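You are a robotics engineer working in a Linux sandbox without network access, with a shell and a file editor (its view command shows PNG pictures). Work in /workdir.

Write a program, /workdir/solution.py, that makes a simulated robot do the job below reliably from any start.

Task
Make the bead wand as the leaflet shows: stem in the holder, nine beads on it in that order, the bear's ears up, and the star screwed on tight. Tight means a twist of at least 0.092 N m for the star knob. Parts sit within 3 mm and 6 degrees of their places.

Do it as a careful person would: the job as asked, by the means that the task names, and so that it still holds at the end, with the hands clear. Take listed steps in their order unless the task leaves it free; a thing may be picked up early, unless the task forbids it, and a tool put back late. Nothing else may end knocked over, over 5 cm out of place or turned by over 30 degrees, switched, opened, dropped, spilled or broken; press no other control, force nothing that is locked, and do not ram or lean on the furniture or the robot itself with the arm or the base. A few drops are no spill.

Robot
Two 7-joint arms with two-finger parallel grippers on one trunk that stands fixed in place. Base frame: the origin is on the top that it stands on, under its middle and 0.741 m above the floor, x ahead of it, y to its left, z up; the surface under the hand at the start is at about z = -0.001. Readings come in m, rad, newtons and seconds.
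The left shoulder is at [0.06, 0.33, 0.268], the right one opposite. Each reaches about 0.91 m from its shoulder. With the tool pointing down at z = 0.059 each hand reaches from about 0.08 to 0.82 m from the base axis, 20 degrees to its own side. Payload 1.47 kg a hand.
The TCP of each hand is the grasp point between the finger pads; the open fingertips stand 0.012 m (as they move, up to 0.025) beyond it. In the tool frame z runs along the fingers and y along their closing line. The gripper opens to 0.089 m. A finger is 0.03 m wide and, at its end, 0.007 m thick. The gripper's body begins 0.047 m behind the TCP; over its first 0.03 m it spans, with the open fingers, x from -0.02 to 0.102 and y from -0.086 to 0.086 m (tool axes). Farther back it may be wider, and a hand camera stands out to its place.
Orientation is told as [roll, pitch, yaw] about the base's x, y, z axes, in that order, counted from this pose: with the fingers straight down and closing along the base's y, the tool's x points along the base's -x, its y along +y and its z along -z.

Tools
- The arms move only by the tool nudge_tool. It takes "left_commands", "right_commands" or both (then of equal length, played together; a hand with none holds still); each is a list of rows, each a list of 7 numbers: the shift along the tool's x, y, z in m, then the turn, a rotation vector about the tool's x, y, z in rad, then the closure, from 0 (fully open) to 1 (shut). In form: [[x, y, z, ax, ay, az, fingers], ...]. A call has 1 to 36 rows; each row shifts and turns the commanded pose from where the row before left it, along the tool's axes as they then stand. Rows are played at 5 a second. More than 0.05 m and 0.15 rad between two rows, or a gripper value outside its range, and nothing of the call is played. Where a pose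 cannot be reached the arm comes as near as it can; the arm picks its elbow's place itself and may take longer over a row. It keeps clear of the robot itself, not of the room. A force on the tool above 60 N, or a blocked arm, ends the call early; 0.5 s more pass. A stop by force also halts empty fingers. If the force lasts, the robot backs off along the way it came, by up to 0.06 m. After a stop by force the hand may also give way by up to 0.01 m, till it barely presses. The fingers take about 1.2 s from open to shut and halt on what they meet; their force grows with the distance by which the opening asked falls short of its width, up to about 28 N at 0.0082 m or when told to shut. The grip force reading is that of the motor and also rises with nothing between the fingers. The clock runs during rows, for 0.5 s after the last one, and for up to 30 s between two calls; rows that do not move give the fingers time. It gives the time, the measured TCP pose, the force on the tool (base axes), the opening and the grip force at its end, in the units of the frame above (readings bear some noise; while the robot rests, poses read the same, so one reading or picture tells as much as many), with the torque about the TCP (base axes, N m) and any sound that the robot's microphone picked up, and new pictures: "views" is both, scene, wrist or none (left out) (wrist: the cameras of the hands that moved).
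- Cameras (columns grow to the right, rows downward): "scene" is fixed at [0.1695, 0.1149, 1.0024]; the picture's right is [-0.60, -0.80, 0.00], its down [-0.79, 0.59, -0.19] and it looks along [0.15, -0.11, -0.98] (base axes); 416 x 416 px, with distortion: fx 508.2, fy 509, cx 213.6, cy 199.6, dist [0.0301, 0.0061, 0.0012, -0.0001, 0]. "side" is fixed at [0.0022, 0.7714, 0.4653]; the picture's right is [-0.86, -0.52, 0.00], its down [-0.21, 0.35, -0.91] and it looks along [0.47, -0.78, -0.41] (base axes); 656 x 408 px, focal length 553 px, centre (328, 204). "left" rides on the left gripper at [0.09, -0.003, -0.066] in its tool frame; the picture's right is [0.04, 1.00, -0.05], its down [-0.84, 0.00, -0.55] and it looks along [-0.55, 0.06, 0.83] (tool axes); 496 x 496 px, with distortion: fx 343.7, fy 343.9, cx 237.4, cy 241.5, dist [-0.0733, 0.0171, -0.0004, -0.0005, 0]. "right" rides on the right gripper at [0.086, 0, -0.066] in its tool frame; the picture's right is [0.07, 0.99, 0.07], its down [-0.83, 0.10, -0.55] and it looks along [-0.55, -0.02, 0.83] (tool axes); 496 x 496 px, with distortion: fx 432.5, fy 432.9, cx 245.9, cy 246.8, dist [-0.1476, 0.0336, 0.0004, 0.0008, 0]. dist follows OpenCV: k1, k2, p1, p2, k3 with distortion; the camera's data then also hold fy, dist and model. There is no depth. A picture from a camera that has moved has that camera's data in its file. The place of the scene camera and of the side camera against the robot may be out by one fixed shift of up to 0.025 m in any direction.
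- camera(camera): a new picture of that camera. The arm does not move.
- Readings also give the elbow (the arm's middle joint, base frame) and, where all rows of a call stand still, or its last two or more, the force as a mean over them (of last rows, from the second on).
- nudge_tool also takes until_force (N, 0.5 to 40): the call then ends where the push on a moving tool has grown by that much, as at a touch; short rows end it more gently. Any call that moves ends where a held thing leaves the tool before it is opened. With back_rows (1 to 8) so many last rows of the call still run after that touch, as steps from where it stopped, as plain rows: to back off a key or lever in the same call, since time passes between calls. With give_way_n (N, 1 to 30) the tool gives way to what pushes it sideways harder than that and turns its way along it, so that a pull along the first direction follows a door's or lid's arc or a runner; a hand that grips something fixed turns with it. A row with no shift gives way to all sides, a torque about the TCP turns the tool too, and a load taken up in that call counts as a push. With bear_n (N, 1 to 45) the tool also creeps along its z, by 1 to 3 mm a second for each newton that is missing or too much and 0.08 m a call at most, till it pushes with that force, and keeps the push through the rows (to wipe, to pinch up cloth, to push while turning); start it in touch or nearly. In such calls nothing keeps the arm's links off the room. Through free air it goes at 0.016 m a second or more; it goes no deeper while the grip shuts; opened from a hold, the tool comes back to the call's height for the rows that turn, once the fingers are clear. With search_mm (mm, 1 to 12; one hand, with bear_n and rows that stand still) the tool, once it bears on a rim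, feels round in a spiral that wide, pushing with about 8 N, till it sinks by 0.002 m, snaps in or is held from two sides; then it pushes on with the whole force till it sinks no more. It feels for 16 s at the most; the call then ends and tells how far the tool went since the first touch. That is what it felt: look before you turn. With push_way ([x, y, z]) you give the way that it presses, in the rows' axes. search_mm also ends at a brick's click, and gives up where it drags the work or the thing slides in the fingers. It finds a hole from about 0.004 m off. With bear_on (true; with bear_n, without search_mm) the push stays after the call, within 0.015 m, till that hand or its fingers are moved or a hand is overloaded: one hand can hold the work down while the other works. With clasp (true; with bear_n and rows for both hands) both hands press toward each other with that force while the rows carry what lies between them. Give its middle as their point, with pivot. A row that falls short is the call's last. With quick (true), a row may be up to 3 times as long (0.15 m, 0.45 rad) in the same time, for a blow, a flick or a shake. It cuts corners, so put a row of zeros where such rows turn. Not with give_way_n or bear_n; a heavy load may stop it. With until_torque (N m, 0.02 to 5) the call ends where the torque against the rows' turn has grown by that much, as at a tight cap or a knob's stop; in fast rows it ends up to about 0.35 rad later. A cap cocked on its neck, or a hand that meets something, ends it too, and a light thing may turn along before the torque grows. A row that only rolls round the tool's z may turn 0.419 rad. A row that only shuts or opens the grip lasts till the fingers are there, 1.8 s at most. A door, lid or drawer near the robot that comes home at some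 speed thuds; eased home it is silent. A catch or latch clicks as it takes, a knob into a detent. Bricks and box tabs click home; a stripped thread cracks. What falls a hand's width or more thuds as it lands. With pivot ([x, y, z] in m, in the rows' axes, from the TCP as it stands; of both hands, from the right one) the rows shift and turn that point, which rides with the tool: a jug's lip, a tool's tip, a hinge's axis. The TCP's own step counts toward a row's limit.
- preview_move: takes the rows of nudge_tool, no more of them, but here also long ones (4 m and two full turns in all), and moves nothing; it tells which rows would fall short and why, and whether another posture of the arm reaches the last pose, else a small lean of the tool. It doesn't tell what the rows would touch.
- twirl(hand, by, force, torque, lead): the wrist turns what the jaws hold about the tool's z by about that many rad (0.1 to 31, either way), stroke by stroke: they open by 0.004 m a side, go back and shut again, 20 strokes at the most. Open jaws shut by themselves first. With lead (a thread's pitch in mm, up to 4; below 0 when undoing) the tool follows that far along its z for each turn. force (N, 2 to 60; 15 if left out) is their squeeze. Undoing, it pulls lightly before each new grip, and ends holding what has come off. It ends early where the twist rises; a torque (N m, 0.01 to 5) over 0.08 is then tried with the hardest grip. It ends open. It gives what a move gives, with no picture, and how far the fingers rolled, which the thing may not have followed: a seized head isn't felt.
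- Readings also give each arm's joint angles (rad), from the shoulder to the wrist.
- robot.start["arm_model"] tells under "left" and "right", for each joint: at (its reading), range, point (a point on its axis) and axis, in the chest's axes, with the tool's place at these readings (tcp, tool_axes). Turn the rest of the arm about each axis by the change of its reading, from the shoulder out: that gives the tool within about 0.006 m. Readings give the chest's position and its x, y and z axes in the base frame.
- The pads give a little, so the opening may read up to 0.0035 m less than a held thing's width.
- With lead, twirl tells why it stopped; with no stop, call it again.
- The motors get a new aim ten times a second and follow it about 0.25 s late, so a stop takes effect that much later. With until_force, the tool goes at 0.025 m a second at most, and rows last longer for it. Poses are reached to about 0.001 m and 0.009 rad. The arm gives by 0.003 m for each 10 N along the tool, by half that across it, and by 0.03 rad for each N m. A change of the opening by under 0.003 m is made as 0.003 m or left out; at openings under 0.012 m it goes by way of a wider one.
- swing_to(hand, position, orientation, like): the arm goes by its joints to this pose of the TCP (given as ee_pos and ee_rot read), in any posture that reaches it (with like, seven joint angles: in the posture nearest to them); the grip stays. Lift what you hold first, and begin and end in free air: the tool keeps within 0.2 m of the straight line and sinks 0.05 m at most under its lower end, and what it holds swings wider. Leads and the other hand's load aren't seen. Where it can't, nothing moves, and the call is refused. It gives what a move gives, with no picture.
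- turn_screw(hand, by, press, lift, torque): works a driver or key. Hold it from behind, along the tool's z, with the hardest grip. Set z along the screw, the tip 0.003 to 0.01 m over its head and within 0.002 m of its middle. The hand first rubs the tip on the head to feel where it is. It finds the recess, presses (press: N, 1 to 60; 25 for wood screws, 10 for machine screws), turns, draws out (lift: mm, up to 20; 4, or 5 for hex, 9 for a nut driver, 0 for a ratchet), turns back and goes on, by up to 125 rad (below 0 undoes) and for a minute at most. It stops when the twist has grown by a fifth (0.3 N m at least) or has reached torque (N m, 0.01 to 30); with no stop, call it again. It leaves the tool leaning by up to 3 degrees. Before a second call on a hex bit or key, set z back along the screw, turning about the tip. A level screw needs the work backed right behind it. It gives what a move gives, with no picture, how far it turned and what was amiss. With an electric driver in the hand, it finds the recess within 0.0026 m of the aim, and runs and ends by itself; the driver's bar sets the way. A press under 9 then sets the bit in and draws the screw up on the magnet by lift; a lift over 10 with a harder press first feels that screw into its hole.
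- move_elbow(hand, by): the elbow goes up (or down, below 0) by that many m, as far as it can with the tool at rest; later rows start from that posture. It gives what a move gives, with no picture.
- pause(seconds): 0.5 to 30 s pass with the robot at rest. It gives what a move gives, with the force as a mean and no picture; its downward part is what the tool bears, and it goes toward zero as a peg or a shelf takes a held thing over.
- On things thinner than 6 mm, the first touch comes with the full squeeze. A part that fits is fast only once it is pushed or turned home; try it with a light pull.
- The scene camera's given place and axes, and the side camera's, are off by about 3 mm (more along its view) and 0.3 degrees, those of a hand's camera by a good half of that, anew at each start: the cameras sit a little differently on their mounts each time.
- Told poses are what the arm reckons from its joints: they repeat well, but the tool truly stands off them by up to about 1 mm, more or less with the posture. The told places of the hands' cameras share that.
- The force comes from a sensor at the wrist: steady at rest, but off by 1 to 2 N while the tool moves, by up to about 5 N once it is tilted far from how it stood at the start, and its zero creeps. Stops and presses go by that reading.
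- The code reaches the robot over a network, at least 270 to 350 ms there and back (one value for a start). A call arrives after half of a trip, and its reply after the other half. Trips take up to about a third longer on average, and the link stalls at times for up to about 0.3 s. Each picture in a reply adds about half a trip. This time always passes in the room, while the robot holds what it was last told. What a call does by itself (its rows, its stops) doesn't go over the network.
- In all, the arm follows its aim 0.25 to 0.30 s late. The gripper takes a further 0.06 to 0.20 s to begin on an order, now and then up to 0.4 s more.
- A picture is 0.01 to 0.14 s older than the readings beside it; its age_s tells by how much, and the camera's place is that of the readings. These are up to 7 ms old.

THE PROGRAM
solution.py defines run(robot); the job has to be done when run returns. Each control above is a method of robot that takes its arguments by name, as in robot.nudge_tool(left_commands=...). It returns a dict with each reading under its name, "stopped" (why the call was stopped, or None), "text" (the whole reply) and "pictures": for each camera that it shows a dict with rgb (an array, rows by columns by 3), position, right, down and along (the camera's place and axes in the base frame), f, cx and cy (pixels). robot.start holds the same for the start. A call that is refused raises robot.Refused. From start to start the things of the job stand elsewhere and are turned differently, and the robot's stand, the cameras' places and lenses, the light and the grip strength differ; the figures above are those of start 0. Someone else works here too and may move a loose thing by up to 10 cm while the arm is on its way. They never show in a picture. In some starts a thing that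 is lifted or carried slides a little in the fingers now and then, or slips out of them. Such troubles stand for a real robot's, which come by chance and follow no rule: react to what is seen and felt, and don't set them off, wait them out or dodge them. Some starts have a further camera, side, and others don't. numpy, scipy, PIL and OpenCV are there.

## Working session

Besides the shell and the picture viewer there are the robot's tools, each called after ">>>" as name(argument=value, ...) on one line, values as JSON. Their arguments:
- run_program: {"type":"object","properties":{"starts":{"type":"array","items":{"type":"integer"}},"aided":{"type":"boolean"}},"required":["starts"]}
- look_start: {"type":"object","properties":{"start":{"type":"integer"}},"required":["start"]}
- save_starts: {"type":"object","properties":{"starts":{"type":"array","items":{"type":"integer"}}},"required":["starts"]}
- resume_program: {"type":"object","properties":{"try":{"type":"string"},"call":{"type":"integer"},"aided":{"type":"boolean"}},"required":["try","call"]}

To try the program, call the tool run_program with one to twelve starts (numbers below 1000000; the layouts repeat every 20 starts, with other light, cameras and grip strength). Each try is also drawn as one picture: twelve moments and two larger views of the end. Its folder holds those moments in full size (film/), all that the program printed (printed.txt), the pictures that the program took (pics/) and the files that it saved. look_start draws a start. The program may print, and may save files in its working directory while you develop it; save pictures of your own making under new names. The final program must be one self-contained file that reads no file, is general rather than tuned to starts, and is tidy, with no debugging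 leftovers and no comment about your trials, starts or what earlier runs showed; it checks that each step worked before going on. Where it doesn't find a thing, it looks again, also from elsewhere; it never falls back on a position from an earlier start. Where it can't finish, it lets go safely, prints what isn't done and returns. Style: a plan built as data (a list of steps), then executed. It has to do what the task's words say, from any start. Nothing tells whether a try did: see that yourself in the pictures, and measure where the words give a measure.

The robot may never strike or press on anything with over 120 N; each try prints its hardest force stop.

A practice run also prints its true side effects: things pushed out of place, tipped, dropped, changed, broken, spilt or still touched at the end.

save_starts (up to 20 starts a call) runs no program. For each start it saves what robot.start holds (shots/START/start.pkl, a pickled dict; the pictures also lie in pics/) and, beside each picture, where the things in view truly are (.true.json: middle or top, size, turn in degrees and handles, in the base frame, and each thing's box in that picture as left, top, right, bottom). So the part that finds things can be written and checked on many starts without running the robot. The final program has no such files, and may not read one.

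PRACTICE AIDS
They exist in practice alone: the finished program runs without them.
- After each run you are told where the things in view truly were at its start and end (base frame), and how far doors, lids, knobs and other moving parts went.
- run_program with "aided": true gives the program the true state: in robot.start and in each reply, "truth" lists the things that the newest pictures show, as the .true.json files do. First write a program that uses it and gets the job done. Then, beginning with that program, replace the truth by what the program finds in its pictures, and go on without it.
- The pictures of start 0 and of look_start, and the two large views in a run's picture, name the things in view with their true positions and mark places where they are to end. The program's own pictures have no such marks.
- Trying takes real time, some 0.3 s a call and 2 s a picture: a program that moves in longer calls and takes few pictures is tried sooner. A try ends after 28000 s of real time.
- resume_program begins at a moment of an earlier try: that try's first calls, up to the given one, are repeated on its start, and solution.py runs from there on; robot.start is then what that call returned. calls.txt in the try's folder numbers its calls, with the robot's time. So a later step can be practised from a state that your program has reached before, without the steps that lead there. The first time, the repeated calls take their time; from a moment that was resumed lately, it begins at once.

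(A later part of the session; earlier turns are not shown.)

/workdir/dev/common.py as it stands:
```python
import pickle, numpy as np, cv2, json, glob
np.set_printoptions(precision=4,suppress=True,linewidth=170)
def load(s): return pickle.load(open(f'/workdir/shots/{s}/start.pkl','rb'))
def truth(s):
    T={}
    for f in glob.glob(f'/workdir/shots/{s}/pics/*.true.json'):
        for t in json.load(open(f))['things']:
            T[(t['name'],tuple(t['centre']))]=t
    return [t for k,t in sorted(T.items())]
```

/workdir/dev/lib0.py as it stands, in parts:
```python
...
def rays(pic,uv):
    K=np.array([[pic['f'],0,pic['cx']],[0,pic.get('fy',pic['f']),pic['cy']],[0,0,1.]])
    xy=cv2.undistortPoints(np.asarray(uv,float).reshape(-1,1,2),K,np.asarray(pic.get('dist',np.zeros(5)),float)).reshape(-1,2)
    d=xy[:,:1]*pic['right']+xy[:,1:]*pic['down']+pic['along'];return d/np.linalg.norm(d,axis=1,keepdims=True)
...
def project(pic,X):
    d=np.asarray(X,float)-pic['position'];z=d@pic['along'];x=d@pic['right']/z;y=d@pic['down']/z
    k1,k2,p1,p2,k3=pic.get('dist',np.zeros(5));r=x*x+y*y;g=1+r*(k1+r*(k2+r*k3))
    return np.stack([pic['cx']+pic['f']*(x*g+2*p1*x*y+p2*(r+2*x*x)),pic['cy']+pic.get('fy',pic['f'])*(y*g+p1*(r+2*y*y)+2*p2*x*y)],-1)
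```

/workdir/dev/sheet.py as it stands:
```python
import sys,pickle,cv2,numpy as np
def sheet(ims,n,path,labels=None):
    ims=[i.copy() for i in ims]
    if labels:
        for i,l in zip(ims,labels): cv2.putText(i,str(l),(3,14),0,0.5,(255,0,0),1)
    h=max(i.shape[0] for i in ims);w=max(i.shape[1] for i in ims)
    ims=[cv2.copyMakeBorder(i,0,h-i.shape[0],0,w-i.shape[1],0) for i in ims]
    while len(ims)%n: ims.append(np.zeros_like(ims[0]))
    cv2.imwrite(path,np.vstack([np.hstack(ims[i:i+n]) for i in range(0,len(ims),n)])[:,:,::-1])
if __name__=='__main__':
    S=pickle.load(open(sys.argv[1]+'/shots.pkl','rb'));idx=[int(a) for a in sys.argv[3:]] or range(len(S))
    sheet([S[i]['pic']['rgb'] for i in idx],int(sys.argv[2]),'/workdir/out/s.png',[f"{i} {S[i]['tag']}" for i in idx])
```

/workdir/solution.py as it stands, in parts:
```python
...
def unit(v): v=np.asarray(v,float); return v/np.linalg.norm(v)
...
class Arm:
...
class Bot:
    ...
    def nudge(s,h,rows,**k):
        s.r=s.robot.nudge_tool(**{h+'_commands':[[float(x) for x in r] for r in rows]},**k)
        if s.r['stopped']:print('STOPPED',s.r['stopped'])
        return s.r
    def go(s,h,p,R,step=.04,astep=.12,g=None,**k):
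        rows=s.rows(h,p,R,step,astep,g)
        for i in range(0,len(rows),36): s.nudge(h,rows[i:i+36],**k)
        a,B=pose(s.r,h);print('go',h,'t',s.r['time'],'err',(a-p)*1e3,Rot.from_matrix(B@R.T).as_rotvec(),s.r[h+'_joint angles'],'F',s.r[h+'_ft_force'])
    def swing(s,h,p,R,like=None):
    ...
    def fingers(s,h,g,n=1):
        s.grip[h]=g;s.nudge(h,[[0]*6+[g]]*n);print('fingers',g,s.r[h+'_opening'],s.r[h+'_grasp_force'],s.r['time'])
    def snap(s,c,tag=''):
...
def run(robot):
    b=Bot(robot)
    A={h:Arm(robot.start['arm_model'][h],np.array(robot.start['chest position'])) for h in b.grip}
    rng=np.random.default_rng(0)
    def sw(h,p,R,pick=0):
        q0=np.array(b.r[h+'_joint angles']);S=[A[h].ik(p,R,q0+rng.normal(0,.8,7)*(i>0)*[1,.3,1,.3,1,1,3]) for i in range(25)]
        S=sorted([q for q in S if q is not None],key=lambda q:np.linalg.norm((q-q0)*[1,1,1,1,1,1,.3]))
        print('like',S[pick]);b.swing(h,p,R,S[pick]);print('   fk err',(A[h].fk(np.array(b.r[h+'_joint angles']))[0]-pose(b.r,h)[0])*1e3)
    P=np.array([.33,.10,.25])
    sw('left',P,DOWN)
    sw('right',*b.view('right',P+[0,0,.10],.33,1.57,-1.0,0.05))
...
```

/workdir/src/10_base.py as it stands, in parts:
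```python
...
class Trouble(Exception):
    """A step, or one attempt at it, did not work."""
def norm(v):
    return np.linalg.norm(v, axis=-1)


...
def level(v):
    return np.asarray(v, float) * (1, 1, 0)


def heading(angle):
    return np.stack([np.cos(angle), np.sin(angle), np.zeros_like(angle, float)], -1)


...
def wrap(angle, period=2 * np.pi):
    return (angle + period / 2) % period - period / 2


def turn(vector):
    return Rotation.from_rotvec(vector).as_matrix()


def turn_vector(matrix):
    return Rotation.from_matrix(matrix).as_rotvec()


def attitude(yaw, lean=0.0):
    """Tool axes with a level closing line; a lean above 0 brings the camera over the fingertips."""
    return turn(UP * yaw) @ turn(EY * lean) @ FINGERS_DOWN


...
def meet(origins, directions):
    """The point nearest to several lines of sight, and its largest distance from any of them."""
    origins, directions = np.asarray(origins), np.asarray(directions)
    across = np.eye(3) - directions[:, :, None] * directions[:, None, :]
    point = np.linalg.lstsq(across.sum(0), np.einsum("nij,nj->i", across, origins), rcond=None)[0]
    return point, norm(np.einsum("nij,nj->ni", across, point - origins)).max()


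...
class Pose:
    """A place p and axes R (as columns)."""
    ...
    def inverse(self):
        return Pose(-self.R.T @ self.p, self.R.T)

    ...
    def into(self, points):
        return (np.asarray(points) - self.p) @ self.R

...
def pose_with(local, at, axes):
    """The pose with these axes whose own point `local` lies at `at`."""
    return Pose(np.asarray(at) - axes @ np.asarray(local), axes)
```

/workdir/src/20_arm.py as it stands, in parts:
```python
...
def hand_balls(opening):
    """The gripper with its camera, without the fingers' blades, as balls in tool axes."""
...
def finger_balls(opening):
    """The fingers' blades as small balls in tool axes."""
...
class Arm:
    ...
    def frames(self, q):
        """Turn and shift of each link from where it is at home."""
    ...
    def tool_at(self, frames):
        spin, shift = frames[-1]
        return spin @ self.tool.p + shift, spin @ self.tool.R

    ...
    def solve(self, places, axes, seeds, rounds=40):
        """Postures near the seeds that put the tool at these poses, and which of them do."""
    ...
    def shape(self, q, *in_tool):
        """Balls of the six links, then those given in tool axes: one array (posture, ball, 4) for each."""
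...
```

View /workdir/out/s.png

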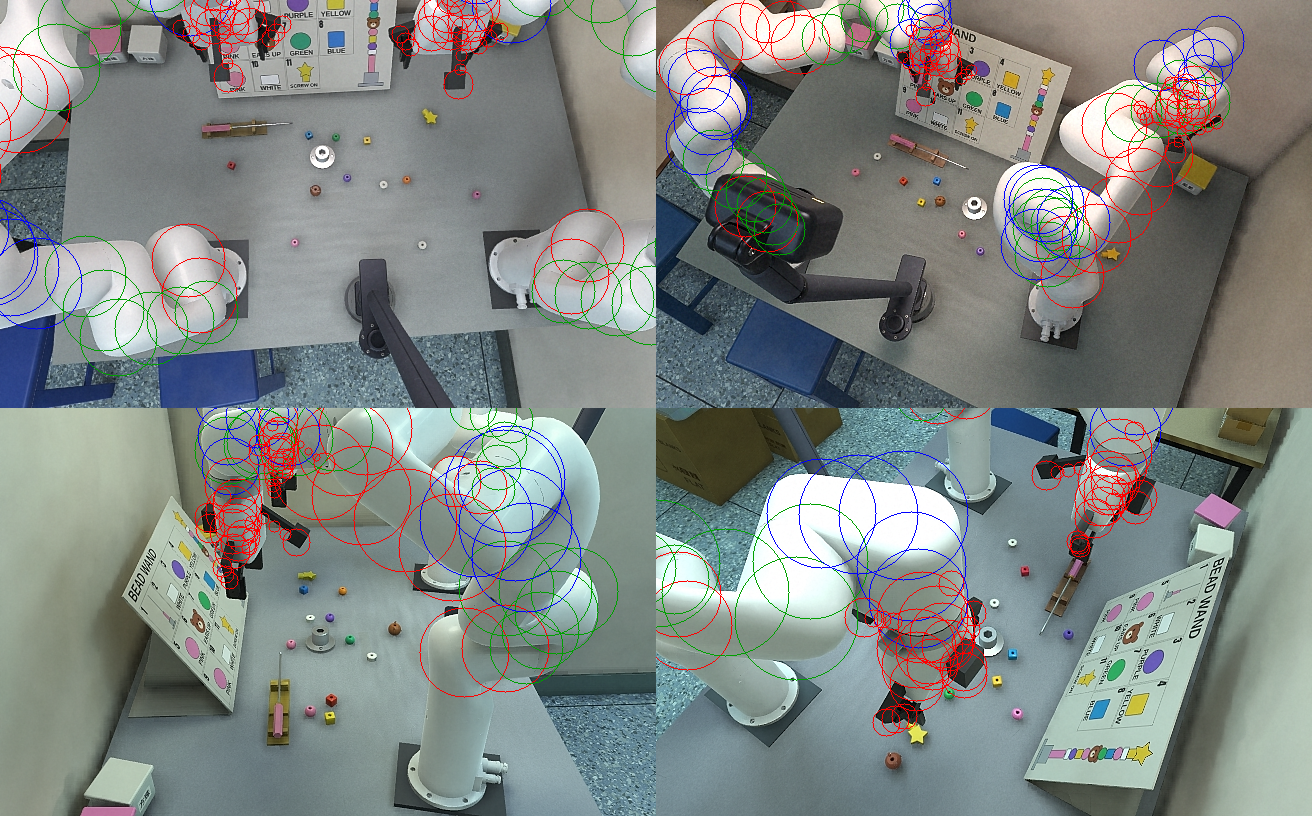

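View /workdir/out/z.png

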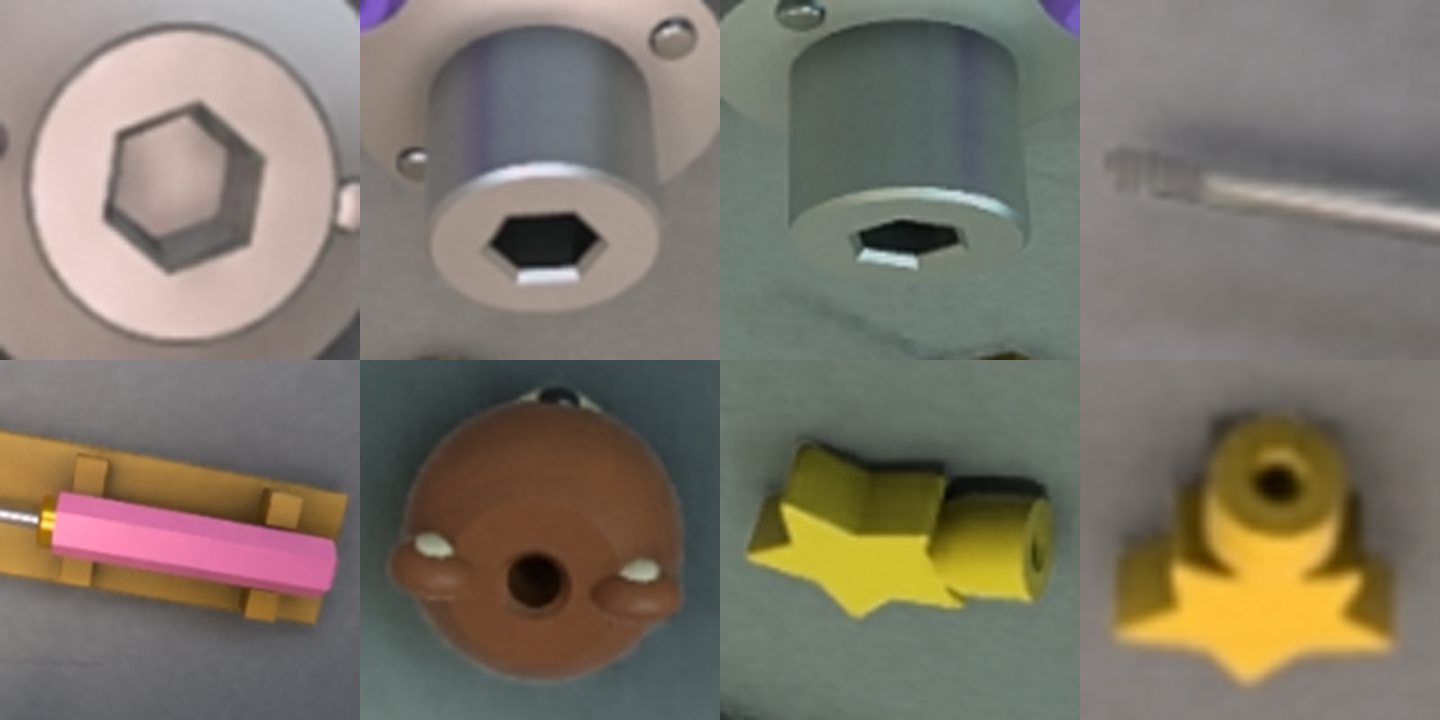

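```bash
cd /workdir/dev; python3 - <<'E'
from common import *
from lib0 import *
from sheet import sheet
exec(open('../src/10_base.py').read())
S=pickle.load(open('../runs/003_start0/shots.pkl','rb'))
def tri(obs):
    P=[S[i]['pic'] for i,_ in obs];r=meet([p['position'] for p in P],[rays(p,o[1])[0] for p,o in zip(P,obs)]);print(r);return r[0]
H=tri([(0,(203+184/4.5-.5,125+186/4.5-.5)),(1,(188+186/3.6-.5,155+241/3.6-.5))])
def rect(i,c,a,w,h,st=.000125):
    V,U=np.meshgrid(np.arange(-h,h,st),np.arange(-w,w,st),indexing='ij');P=np.array(c)+U[...,None]*heading(a)-V[...,None]*heading(a+np.pi/2)
    uv=project(S[i]['pic'],P).astype(np.float32);im=cv2.remap(S[i]['pic']['rgb'],uv[...,0],uv[...,1],2)
    for u in np.arange(-.2,.2,.005):
        for v in np.arange(-.05,.05,.005): cv2.circle(im,(round((u+w)/st),round((v+h)/st)),1+2*(abs(u)+abs(v)<1e-6),(0,0,255),-1)
    return im
a=np.radians(-99);c=np.array([.48,.205,.0165])
A=rect(2,c-.04*heading(a),a,.09,.02);B=rect(3,c+.04*heading(a),a,.09,.02)
C=np.hstack([rect(0,H,np.radians(-9),.03,.03),rect(5,[.43,-.037,.011],np.radians(128),.03,.03),rect(0,[*H[:2],.004],np.radians(-9),.03,.03)])
cv2.imwrite('../out/s.png',np.vstack([A,B,C])[...,::-1])
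from collections import defaultdict
D=defaultdict(list)
for s in range(40):
    d=load(s)
    for c in ('left','right'):
        pic=d['pictures'][c];im=pic['rgb'].astype(np.float32)
        for t in json.load(open(f'../shots/{s}/pics/000_{c}.true.json'))['things']:
            if 'bead' in t['name'] or 'star' in t['name']:
                u,v=project(pic,t['centre']);r=t['size'][0]/2*pic['f']/((t['centre']-pic['position'])@pic['along'])*(.5 if 'star' in t['name'] else 1)
                if min(u,v)<r or max(u,v)>495-r:continue
                Y,X=np.mgrid[:496,:496];R=np.hypot(X-u,Y-v)
                bg=np.median(im[(R>2.5*r)&(R<6*r)],0);f=np.median(im[R<.8*r],0)/bg
                D[t['name']].append(cv2.cvtColor(f[None,None],cv2.COLOR_RGB2HSV)[0,0]);D['table'].append(bg)
for k,v in D.items():
    v=np.array(v)
    if 'red' in k: v[:,0]=(v[:,0]+180)%360-180
    print(k,len(v),*[np.percentile(v[:,i],[0,5,50,95,100]).round(2) for i in range(3)])
E
```

```text
(array([0.3694, 0.0486, 0.031 ]), np.float64(0.0006273539198895075))
white ring bead 46 [  0.    11.45  30.5   58.15 303.53] [0.03 0.04 0.08 0.11 0.12] [1.14 1.23 1.61 1.93 1.96]
table 247 [ 80.   89.3 120.  164.7 186. ] [ 87.   96.3 127.  167.7 196. ] [ 79.   95.  127.  177.7 191. ]
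purple round bead 20 [253.13 254.73 261.57 266.76 267.87] [0.34 0.39 0.47 0.53 0.56] [0.75 0.8  1.16 1.4  1.53]
pink round bead 42 [325.17 326.01 337.74 344.87 347.09] [0.32 0.36 0.42 0.49 0.49] [1.17 1.22 1.37 1.78 1.81]
green round bead 27 [134.97 135.6  148.06 152.78 156.59] [0.45 0.48 0.59 0.72 0.75] [0.79 0.8  0.99 1.22 1.25]
red cube bead 16 [-6.9  -6.1   2.36  8.9  11.29] [0.6  0.62 0.69 0.75 0.76] [1.07 1.09 1.35 1.7  1.89]
star knob 33 [39.08 40.1  44.52 52.74 54.61] [0.58 0.6  0.73 0.89 0.92] [1.35 1.4  1.66 1.95 2.13]
bear head bead 16 [13.07 15.47 23.58 27.41 27.83] [0.48 0.51 0.58 0.68 0.71] [0.84 0.85 1.03 1.21 1.26]
yellow cube bead 17 [41.73 42.03 47.41 51.52 52.16] [0.61 0.62 0.71 0.83 0.83] [1.26 1.29 1.51 1.89 2.06]
blue cube bead 24 [198.26 198.93 208.62 213.03 215.76] [0.56 0.6  0.69 0.76 0.76] [1.03 1.04 1.33 1.71 1.77]
orange round bead 6 [18.39 18.58 23.21 27.99 28.21] [0.67 0.67 0.73 0.85 0.85] [1.33 1.35 1.46 1.61 1.64]
```

View /workdir/out/s.png

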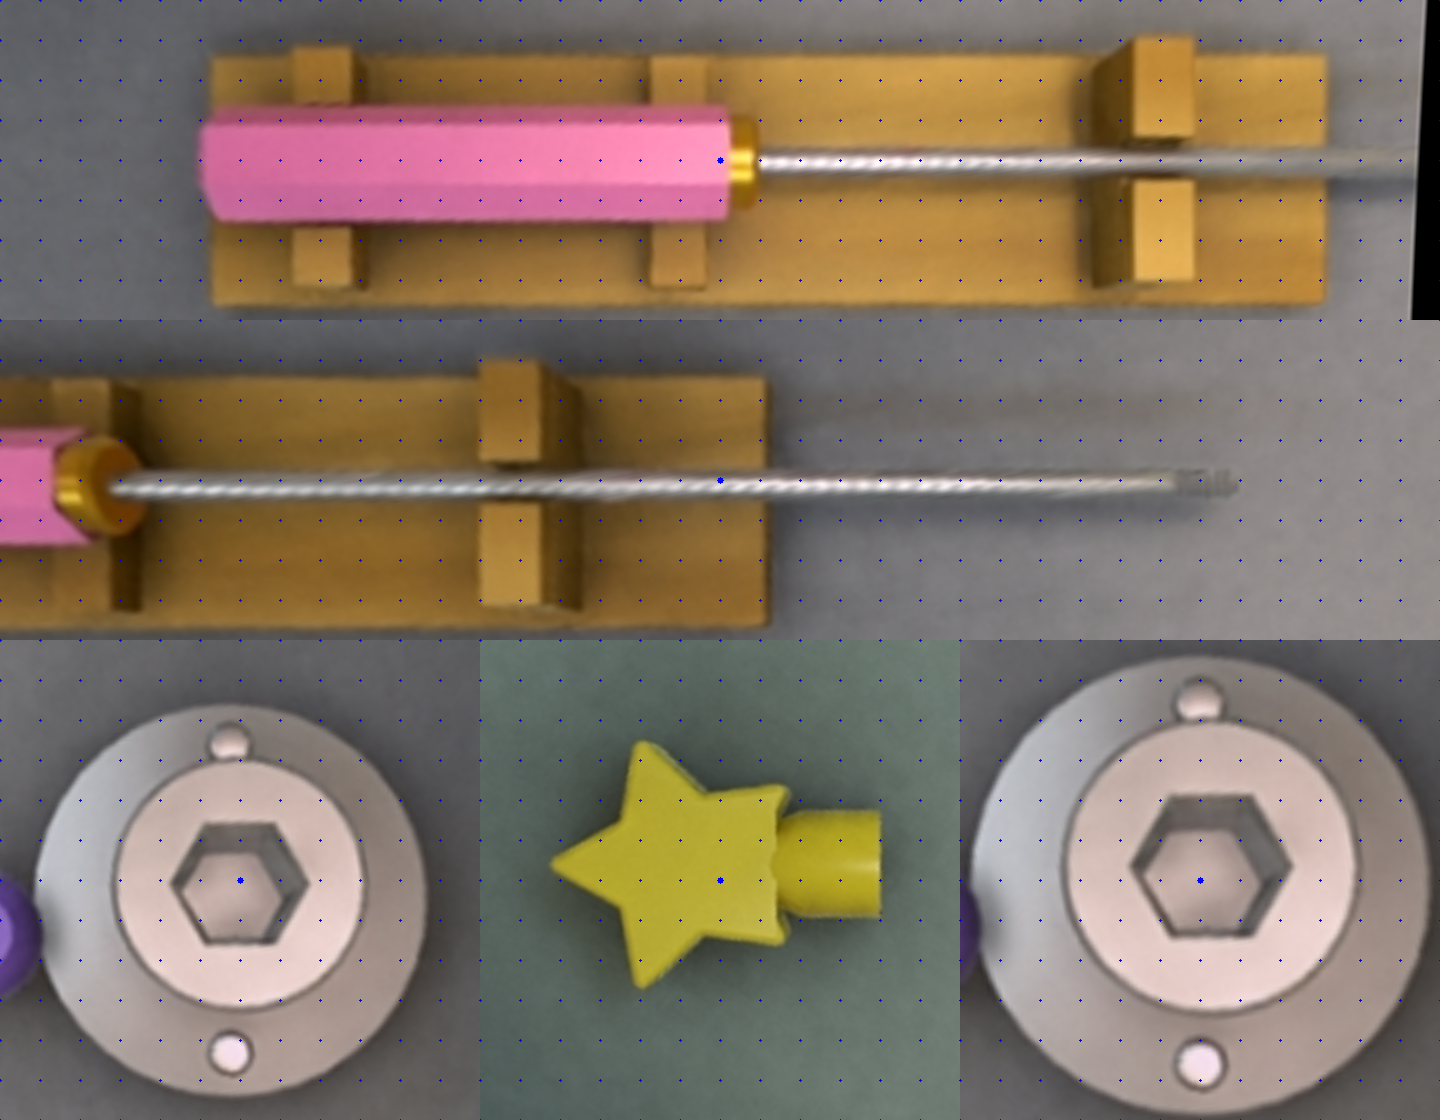

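```bash
cd /workdir; cat > src/30_motion.py <<'E'
# ------------------------------------------------------------------------------------------------
# Obstacles and motion
# ------------------------------------------------------------------------------------------------

JOINT_WEIGHTS = np.array([1.0, 1.2, 0.9, 1.0, 0.5, 0.6, 0.3])


@dataclass
class Solid:
    """A convex body bounded by planes."""
    normals: np.ndarray
    points: np.ndarray

    def distance(self, points):
        normals = unit(self.normals)
        return (points @ normals.T - (normals * self.points).sum(1)).max(-1)


@dataclass
class Capsule:
    start: np.ndarray
    end: np.ndarray
    radius: float

    def distance(self, points):
        along, offset = np.subtract(self.end, self.start), points - np.asarray(self.start)
        share = np.clip(offset @ along / max(along @ along, 1e-12), 0, 1)
        return norm(offset - share[..., None] * along) - self.radius


@dataclass
class Post:
    """An upright cylinder, given by the middle of its top."""
    top: np.ndarray
    radius: float

    def distance(self, points):
        out, above = norm(level(points - self.top)) - self.radius, points[..., 2] - self.top[2]
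        return np.hypot(np.maximum(out, 0), np.maximum(above, 0)) + np.minimum(np.maximum(out, above), 0)


def box(frame, low, high):
    return Solid(np.vstack([-frame.R.T, frame.R.T]), frame.out([low] * 3 + [high] * 3))


def gaps(first, second):
    """The least distance between two sets of balls, for each posture."""
    a, b = first[..., :3], second[..., :3]
    square = (a * a).sum(-1)[..., None] + (b * b).sum(-1)[:, None] - 2 * a @ b.transpose(0, 2, 1)
    return (np.sqrt(np.maximum(square, 0)) - first[:, :, None, 3] - second[:, None, :, 3]).min((1, 2))


class Room:
    """What the arms have to keep clear of: the table, large things, and small things by name."""

    def __init__(self, shoulders):
        self.table = 0.0
        self.large = {}
        self.small = {}
        self.trunk = [Capsule((0, 0, 0.12), (-0.16, 0, 0.74), 0.025), Post(UP * 0.11, 0.055),
                      Capsule((-0.07, 0, 0.11), (0.065, 0, 0.11), 0.032),
                      Capsule((-0.16, 0, 0.78), (-0.08, 0, 0.92), 0.09)]
        self.columns = [Capsule(level(at), at, 0.05) for at in shoulders]
        self.columns += [Post(level(at) + UP * 0.025, 0.066) for at in shoulders]
        self.plates = [box(Pose(level(at), np.eye(3)), (-0.086, -0.067, -0.1), (0.086, 0.067, 0.001))
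                       for at in shoulders]

    @staticmethod
    def gap(balls, things):
        result = np.full(len(balls), 1.0)
        for thing in things:
            result = np.minimum(result, (thing.distance(balls[..., :3]) - balls[..., 3]).min(1))
        return result

    def height(self, balls):
        return (balls[..., 2] - balls[..., 3]).min(1) - self.table

    def things(self, but=()):
        return [*self.large.values(), *self.trunk, *self.columns, *self.plates,
                *(thing for name, thing in self.small.items() if name not in but)]

    def hand_slack(self, hand, fingers, working_on):
        """Room to spare round a hand. At work on some things, its fingers may come close to all others."""
        if working_on is None:
            balls = np.hstack([hand, fingers])
            return np.minimum(self.gap(balls, self.things()), self.height(balls)) - 0.014
        return np.min([self.gap(hand, self.things()) - 0.006, self.height(hand) - 0.006,
                       4 * (self.gap(fingers, self.things(working_on)) - 0.001)], 0)


@dataclass
class Way:
    """One way for a hand to do something: its poses in turn, of which the first lies in free air."""
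    hand: str
    poses: list
    opening: float
    cost: float = 0.0
    note: object = None
    posture: np.ndarray = None


class Body:
    """The robot: its readings, and moves that keep clear of the room."""

    def __init__(self, robot):
        self.robot = robot
        self.reading = dict(robot.start)
        chest = Pose(np.array(self.reading["chest position"]), np.array(self.reading["chest axes"]).T)
        self.arms = {hand: Arm(self.reading["arm_model"][hand], chest) for hand in HANDS}
        self.room = Room([arm.shoulder for arm in self.arms.values()])
        self.aim = {hand: self.pose(hand) for hand in HANDS}
        self.closure = {hand: 0.0 for hand in HANDS}
        self.load = {hand: np.zeros((0, 4)) for hand in HANDS}
        self.chance = np.random.default_rng(0)

    def pose(self, hand):
        axes = Rotation.from_euler("xyz", self.reading[hand + "_ee_rot"]).as_matrix() @ FINGERS_DOWN
        return Pose(np.array(self.reading[hand + "_ee_pos"]), axes)

    def posture(self, hand):
        return np.array(self.reading[hand + "_joint angles"])

    def opening(self, hand):
        return float(np.clip(self.reading[hand + "_opening"], 0, FULL_OPENING))

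    def arm_slack(self, hand, postures, opening):
        """Room to spare round the arm's links, and between the hand and the robot's own parts."""
        other = HANDS[hand == "left"]
        *links, palm, fingers = self.arms[hand].shape(postures, hand_balls(opening), self.tips(hand, opening))
        idle = np.hstack(self.arms[other].shape(self.posture(other), hand_balls(self.opening(other)),
                                                self.tips(other, self.opening(other))))
        moving, outer, gripper = np.hstack(links[1:]), np.hstack(links[3:]), np.hstack([palm, fingers[:, ::3]])
        room = self.room
        return np.min([room.gap(moving, room.large.values()) - 0.025,
                       room.gap(moving, room.trunk) - 0.02,
                       room.gap(outer, [*room.small.values(), *room.columns]) - 0.012,
                       room.height(moving) - 0.02,
                       gaps(np.hstack([moving, gripper]), idle) - 0.03,
                       gaps(np.hstack([*links[4:], gripper]), np.hstack(links[:2])) - 0.012,
                       gaps(gripper, np.hstack(links[2:5])) - 0.012], 0)

    def tips(self, hand, opening):
        return np.vstack([self.load[hand], finger_balls(opening)])

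    def slack(self, hand, postures):
        """Room to spare for the whole arm on its way through free air."""
        opening = self.opening(hand)
        *_, palm, fingers = self.arms[hand].shape(postures, hand_balls(opening), self.tips(hand, opening))
        return np.minimum(self.arm_slack(hand, postures, opening), self.room.hand_slack(palm, fingers, None))

    def seeds(self, hand, places, axes):
        """A likely posture for each pose, from which to look for the true one."""
        arm, count = self.arms[hand], len(places)
        wrist = places - 0.25 * axes[:, :, 2] - arm.shoulder
        toward = np.arctan2(wrist[:, 1], wrist[:, 0]) * arm.axes[0, 2]
        swivel = self.chance.normal(0, 0.6, count)
        q = np.column_stack([toward - swivel, np.zeros(count), swivel, np.full(count, 2.1),
                             self.chance.normal(0, 0.9, count), np.full(count, 1.0), np.zeros(count)])
        has = arm.tool_at(arm.frames(q))[1]
        roll = turn_vector(has.transpose(0, 2, 1) @ axes)[:, 2] * np.sign(arm.axes[6] @ arm.tool.R[:, 2])
        q[:, 6] = wrap(roll + self.chance.normal(0, 0.5, count))
        return q

    def weigh(self, ways, working_on=None, tries=12):
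        """Those ways that an arm can go, each with its best posture, the best first."""
        good = []
        for hand in HANDS:
            own = [way for way in ways if way.hand == hand]
            for way in own:
                way.cost += self.hand_cost(way, working_on)
            own = sorted((way for way in own if np.isfinite(way.cost)), key=lambda way: way.cost)
            for first in range(0, len(own), 24):
                if len(good) >= 4 and own[first].cost > min(way.cost for way in good):
                    break
                good += self.with_postures(hand, own[first:first + 24], tries)
        return sorted(good, key=lambda way: way.cost)

    def hand_cost(self, way, working_on):
        def placed(balls, poses):
            return np.array([np.column_stack([pose.out(balls[:, :3]), balls[:, 3]]) for pose in poses])

        palm = placed(hand_balls(way.opening), way.poses)
        spare = self.room.hand_slack(palm[:1], placed(self.tips(way.hand, way.opening), way.poses[:1]), None)[0]
        if spare < 0:
            return np.inf
        spare = self.room.hand_slack(palm, placed(finger_balls(way.opening), way.poses), working_on).min()
        return np.inf if spare < 0 else 3 * max(0.0, 1 - spare / 0.015)

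    def with_postures(self, hand, ways, tries):
        arm, now = self.arms[hand], self.posture(hand)
        owner = np.repeat(np.arange(len(ways)), tries)
        places = np.array([[pose.p for pose in way.poses] for way in ways])
        axes = np.array([[pose.R for pose in way.poses] for way in ways])
        q = self.seeds(hand, places[owner, 0], axes[owner, 0])
        q[::tries] = now
        first, strain = None, np.zeros(len(q))
        for step in range(places.shape[1]):
            before = q
            q, kept = arm.solve(places[owner, step], axes[owner, step], q)
            first = q if step == 0 else first
            if step:
                kept &= np.abs(q - before)[:, :6].max(1) < 1.0
            if not kept.any():
                return []
            spare = np.full(len(q), -1.0)
            spare[kept] = self.arm_slack(hand, q[kept], ways[0].opening)
            to_limit = np.minimum(q - arm.limits[:, 0], arm.limits[:, 1] - q).min(1)
            strain = np.maximum(strain, 2 * np.maximum(0, 1 - spare / 0.025) + 2 * np.maximum(0, 1 - to_limit / 0.35)
                                + np.maximum(0, 1 - np.abs(q[:, 5]) / 0.3) + 3 * np.maximum(0, 0.9 - q[:, 3])
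                                + np.maximum(0, np.abs(q[:, 2]) - 1.0) + np.maximum(0, -0.9 - q[:, 1]))
            q, first, strain, owner = (values[spare >= 0] for values in (q, first, strain, owner))
            if not len(q):
                return []
        cost = strain + 0.25 * norm((first - now) * JOINT_WEIGHTS)
        result = []
        for index in np.unique(owner):
            best = np.argmin(np.where(owner == index, cost, np.inf))
            ways[index].cost += cost[best]
            ways[index].posture = first[best]
            result.append(ways[index])
        return result

    def route(self, hand, goal):
        """Postures that lead to the goal with nothing in the way, or None."""
        arm, start = self.arms[hand], self.posture(hand)
        least = min(0.0, *self.slack(hand, [start, goal])) - 0.002

        def free(a, b):
            return self.slack(hand, np.linspace(a, b, int(norm((b - a) * JOINT_WEIGHTS) / 0.025) + 2)).min() >= least

        if free(start, goal):
            return [goal]
        for spread in (0.25, 0.5, 0.9):
            nodes = start + (goal - start) * np.clip(self.chance.uniform(-0.3, 1.3, (300, 1)), 0, 1)
            nodes = np.clip(nodes + self.chance.normal(0, spread, nodes.shape) * self.chance.uniform(0.3, 1, (300, 1)),
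                            arm.limits[:, 0] + 0.15, arm.limits[:, 1] - 0.15)
            nodes = np.vstack([start, nodes[self.slack(hand, nodes) > 0.01][:90], goal])
            length = norm((nodes[:, None] - nodes) * JOINT_WEIGHTS) + 0.3
            came, gone = {0: None}, {0: 0.0}
            for _ in range(250):
                reached = list(gone)
                score = np.array([gone[i] for i in reached])[:, None] + length[reached] + 1.3 * length[:, -1]
                score[:, reached] = np.inf
                row, to = np.unravel_index(np.argmin(score), score.shape)
                at = reached[row]
                if not free(nodes[at], nodes[to]):
                    length[at, to] += 3.0
                    continue
                came[to], gone[to] = at, gone[at] + length[at, to]
                if to == len(nodes) - 1:
                    path = []
                    while to:
                        path, to = [nodes[to], *path], came[to]
                    return path
        return None

    def swing(self, hand, goal, splits=3):
        """Goes straight to a posture, in shorter legs where the tool would stray too far for one."""
        arm, start = self.arms[hand], self.posture(hand)
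        track = arm.tool_at(arm.frames(np.linspace(start, goal, 15)))[0]
        strays = (norm(track - np.linspace(track[0], track[-1], 15)).max() > 0.15
                  or track[:, 2].min() < min(track[0, 2], track[-1, 2]) - 0.035)
        if not (strays and splits):
            pose = arm.pose(goal)
            angles = Rotation.from_matrix(pose.R @ FINGERS_DOWN).as_euler("xyz")
            try:
                self.reading.update(self.robot.swing_to(hand=hand, position=pose.p.tolist(),
                                                        orientation=angles.tolist(), like=goal.tolist()))
                self.aim[hand] = self.pose(hand) if self.reading["stopped"] else pose
                return self.went_through()
            except self.robot.Refused:
                if not splits:
                    return False
        return self.swing(hand, (start + goal) / 2, splits - 1) and self.swing(hand, goal, splits - 1)

    def went_through(self):
        if self.reading["stopped"]:
            raise Trouble(self.reading["stopped"])
        return True

    def begin(self, ways, what, working_on=None):
        """Picks the best of the ways, and brings its hand to that way's first pose."""
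        for way in self.weigh(ways, working_on)[:6]:
            if not len(self.load[way.hand]) and abs(way.opening - self.opening(way.hand)) > 0.002:
                self.grip(way.hand, way.opening)
            path = self.route(way.hand, way.posture)
            if path and all(self.swing(way.hand, posture) for posture in path):
                return way
        raise Trouble(f"no free way to {what}")

    def play(self, hand, rows, **options):
        rows = [[*map(float, row), self.closure[hand]] for row in rows]
        self.reading.update(self.robot.nudge_tool(**{hand + "_commands": rows}, **options))
        for row in rows:
            self.aim[hand] = self.aim[hand] @ Pose(np.array(row[:3]), turn(row[3:6]))
        if self.reading["stopped"] or "bear_n" in options:
            self.aim[hand] = self.pose(hand)
        return self.reading["stopped"]

    def glide(self, hand, goal, step=0.02, spin=0.1, **options):
        """Moves the tool along a straight line; tells why it stopped early, if it did."""
        start = self.aim[hand]
        change = start.inverse() @ goal
        angle = turn_vector(change.R)
        count = int(max(norm(change.p) / step, norm(angle) / spin)) + 1
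        rows = [[*(turn(-angle * i / count) @ change.p / count), *(angle / count)] for i in range(count)]
        for first in range(0, count, 36):
            if self.play(hand, rows[first:first + 36], **options):
                break
        return self.reading["stopped"]

    def move(self, hand, goal, step=0.02):
        self.glide(hand, goal, step)
        self.went_through()
        if norm(self.pose(hand).p - goal.p) > 0.005:
            self.glide(hand, self.pose(hand))
            raise Trouble("the arm fell short of its aim")

    def grip(self, hand, opening):
        self.closure[hand] = float(np.clip(1 - opening / FULL_OPENING, 0, 1))
        self.play(hand, [np.zeros(6)])


E
cat > src/40_picture.py <<'E'
# ------------------------------------------------------------------------------------------------
# Pictures
# ------------------------------------------------------------------------------------------------

HUES = {"red": 2, "orange": 24, "brown": 22, "yellow": 47, "green": 147, "blue": 208, "purple": 261, "pink": 336}


class Picture:
    """A picture with its camera, its colours balanced so that the table is a grey of brightness 1."""

    def __init__(self, data, shift=0.0, grey=None):
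        self.rgb = np.asarray(data["rgb"], np.float32)
        axes = turn(turn_vector(np.array([data["right"], data["down"], data["along"]], float).T))
        self.camera = Pose(np.array(data["position"], float) + axes @ np.broadcast_to(shift, 3), axes)
        self.focal = np.array([data["f"], data.get("fy", data["f"])], float)
        self.centre = np.array([data["cx"], data["cy"]], float)
        self.distortion = np.array(data.get("dist", np.zeros(5)), float)
        self.size = np.array(self.rgb.shape[1::-1])
        coarse = self.rgb[::6, ::6].reshape(-1, 3)
        plain = coarse[(coarse.max(1) > 45) & (coarse.min(1) > 0.6 * coarse.max(1))]
        self.grey = np.median(plain if len(plain) else coarse, 0) + 1e-3
        balance = self.grey if grey is None else grey * self.grey.mean() / np.mean(grey)
        self.colour = (self.rgb / balance).astype(np.float32)
        smooth = cv2.GaussianBlur(self.colour, (0, 0), 0.8)
        self.hue, self.saturation, self.value = cv2.split(cv2.cvtColor(smooth, cv2.COLOR_RGB2HSV))
        self.light = self.colour @ np.float32([0.3, 0.59, 0.11])
        self.vivid = (self.saturation > 0.27) & (self.saturation * self.value > 0.2)

    def depth(self, points):
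        return self.camera.into(points)[..., 2]

    def pixel_size(self, point):
        return self.depth(point) / self.focal[0]

    def project(self, points):
        seen = self.camera.into(points)
        x, y = np.moveaxis(np.clip(seen[..., :2] / np.maximum(seen[..., 2:], 1e-3), -50, 50), -1, 0)
        k1, k2, p1, p2, k3 = self.distortion
        r2 = np.minimum(x * x + y * y, 1.6)
        gain = 1 + r2 * (k1 + r2 * (k2 + r2 * k3))
        return self.centre + self.focal * np.stack([x * gain + 2 * p1 * x * y + p2 * (r2 + 2 * x * x),
                                                    y * gain + p1 * (r2 + 2 * y * y) + 2 * p2 * x * y], -1)

    def rays(self, pixels):
        pixels = np.asarray(pixels, float)
        flat = cv2.undistortPointsIter(((pixels - self.centre) / self.focal).reshape(-1, 1, 2), np.eye(3),
                                       self.distortion, None, None, (cv2.TERM_CRITERIA_COUNT, 12, 0))[:, 0]
        return unit(np.column_stack([flat, np.ones(len(flat))]) @ self.camera.R.T).reshape(*pixels.shape[:-1], 3)

    def on_plane(self, pixels, point, normal=UP):
        rays = self.rays(pixels)
        return self.camera.p + rays * ((point - self.camera.p) @ normal / (rays @ normal))[..., None]

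    def inside(self, pixels, border=0):
        return np.all((pixels >= border) & (pixels <= self.size - 1 - border), -1)

    def tinted(self, hue, within):
        return self.vivid & (np.abs(wrap(self.hue - hue, 360)) < within)


def sample(image, pixels):
    if image.ndim == 3:
        return np.stack([sample(image[..., i], pixels) for i in range(image.shape[2])], -1)
    return ndimage.map_coordinates(image, [pixels[..., 1], pixels[..., 0]], float, order=1, mode="nearest")


E
cat > dev/hooks.py <<'E'

# ---- development hooks ----
import pickle, time
np.set_printoptions(precision=4,suppress=True,linewidth=170)
class Spy:
    def __init__(s,robot,verbose=True):
        s._r=robot;s.start=robot.start;s.Refused=robot.Refused;s.log=[];s.truth=list(robot.start.get('truth') or []);s.n=0;s.verbose=verbose;s.tag='';s.last={}
    def __getattr__(s,name):
        f=getattr(s._r,name)
        def g(**k):
            try: r=f(**k)
            except s.Refused as e:
                print('   !! refused',name,e);raise
            s.n+=1
            if r.get('truth'): s.truth=r['truth']
            s.last.update({a:b for a,b in r.items() if a not in('pictures','truth')})
            s.log.append(dict(n=s.n,name=name,args=k,reply=r,tag=s.tag,last=dict(s.last)))
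            extra=[l for l in r['text'].split('\n') if not l.startswith(('left_','right_','chest','time','taken','left joints allow','right joints allow','stops so far','hardest'))]
            if s.verbose and (extra or r['stopped']): print(f'   [{s.n}] {name}',' | '.join(extra)[:400])
            if name=='swing_to' and not r['stopped'] and np.abs(np.array(r[k['hand']+'_joint angles'])-k['like']).max()>.15: print('   !! posture differs',k['like'],r[k['hand']+'_joint angles'])
            return r
        return g
    def save(s): pickle.dump(dict(start=s.start,log=s.log),open('log.pkl','wb'))
E
cat > dev/ex3.py <<'E'
def view(hand,mount,target,dist,yaw,lean,up=.15):
    R=attitude(yaw,lean);return pose_with(mount.out(unit([0,-up,1])*dist),target,R)
def run(robot):
    robot=Spy(robot)
    try:
        b=Body(robot)
        b.room.large['ahead']=Solid(np.array([-EX]),np.array([EX*.55]))
        b.room.large['leaf']=box(Pose(np.zeros(3),np.eye(3)),(.45,-.5,0),(.8,.5,.25))
        b.room.large['right']=Solid(np.array([EY]),np.array([-EY*.49]))
        mount={h:b.arms[h].tool.inverse()@Picture(robot.start['pictures'][h]).camera for h in HANDS}
        for h,t,d in [('right',(.3,-.32,0),.38),('left',(.33,.25,0),.38),('left',(.33,0,0),.38),('left',(.15,.1,0),.38),('left',(.3,.35,0),.38),('right',(.15,-.1,0),.38),('right',(.35,-.12,0),.38)]:
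            t0=time.process_time()
            ways=[Way(h,[view(h,mount[h],t,d,y,l)],FULL_OPENING,cost=2*abs(l-.35)+.2*abs(y),note=(y,l)) for y in np.arange(-3,3.1,.5) for l in (0,.2,.4)]
            try:
                w=b.begin(ways,'look');print(h,t,w.note,w.cost,w.posture,time.process_time()-t0);robot.camera(camera=h)
            except Trouble as e: print(h,t,e)
    finally: robot.save()
E
cat src/[1-4]*.py dev/hooks.py dev/ex3.py > solution.py
```

```text
(no output)
```

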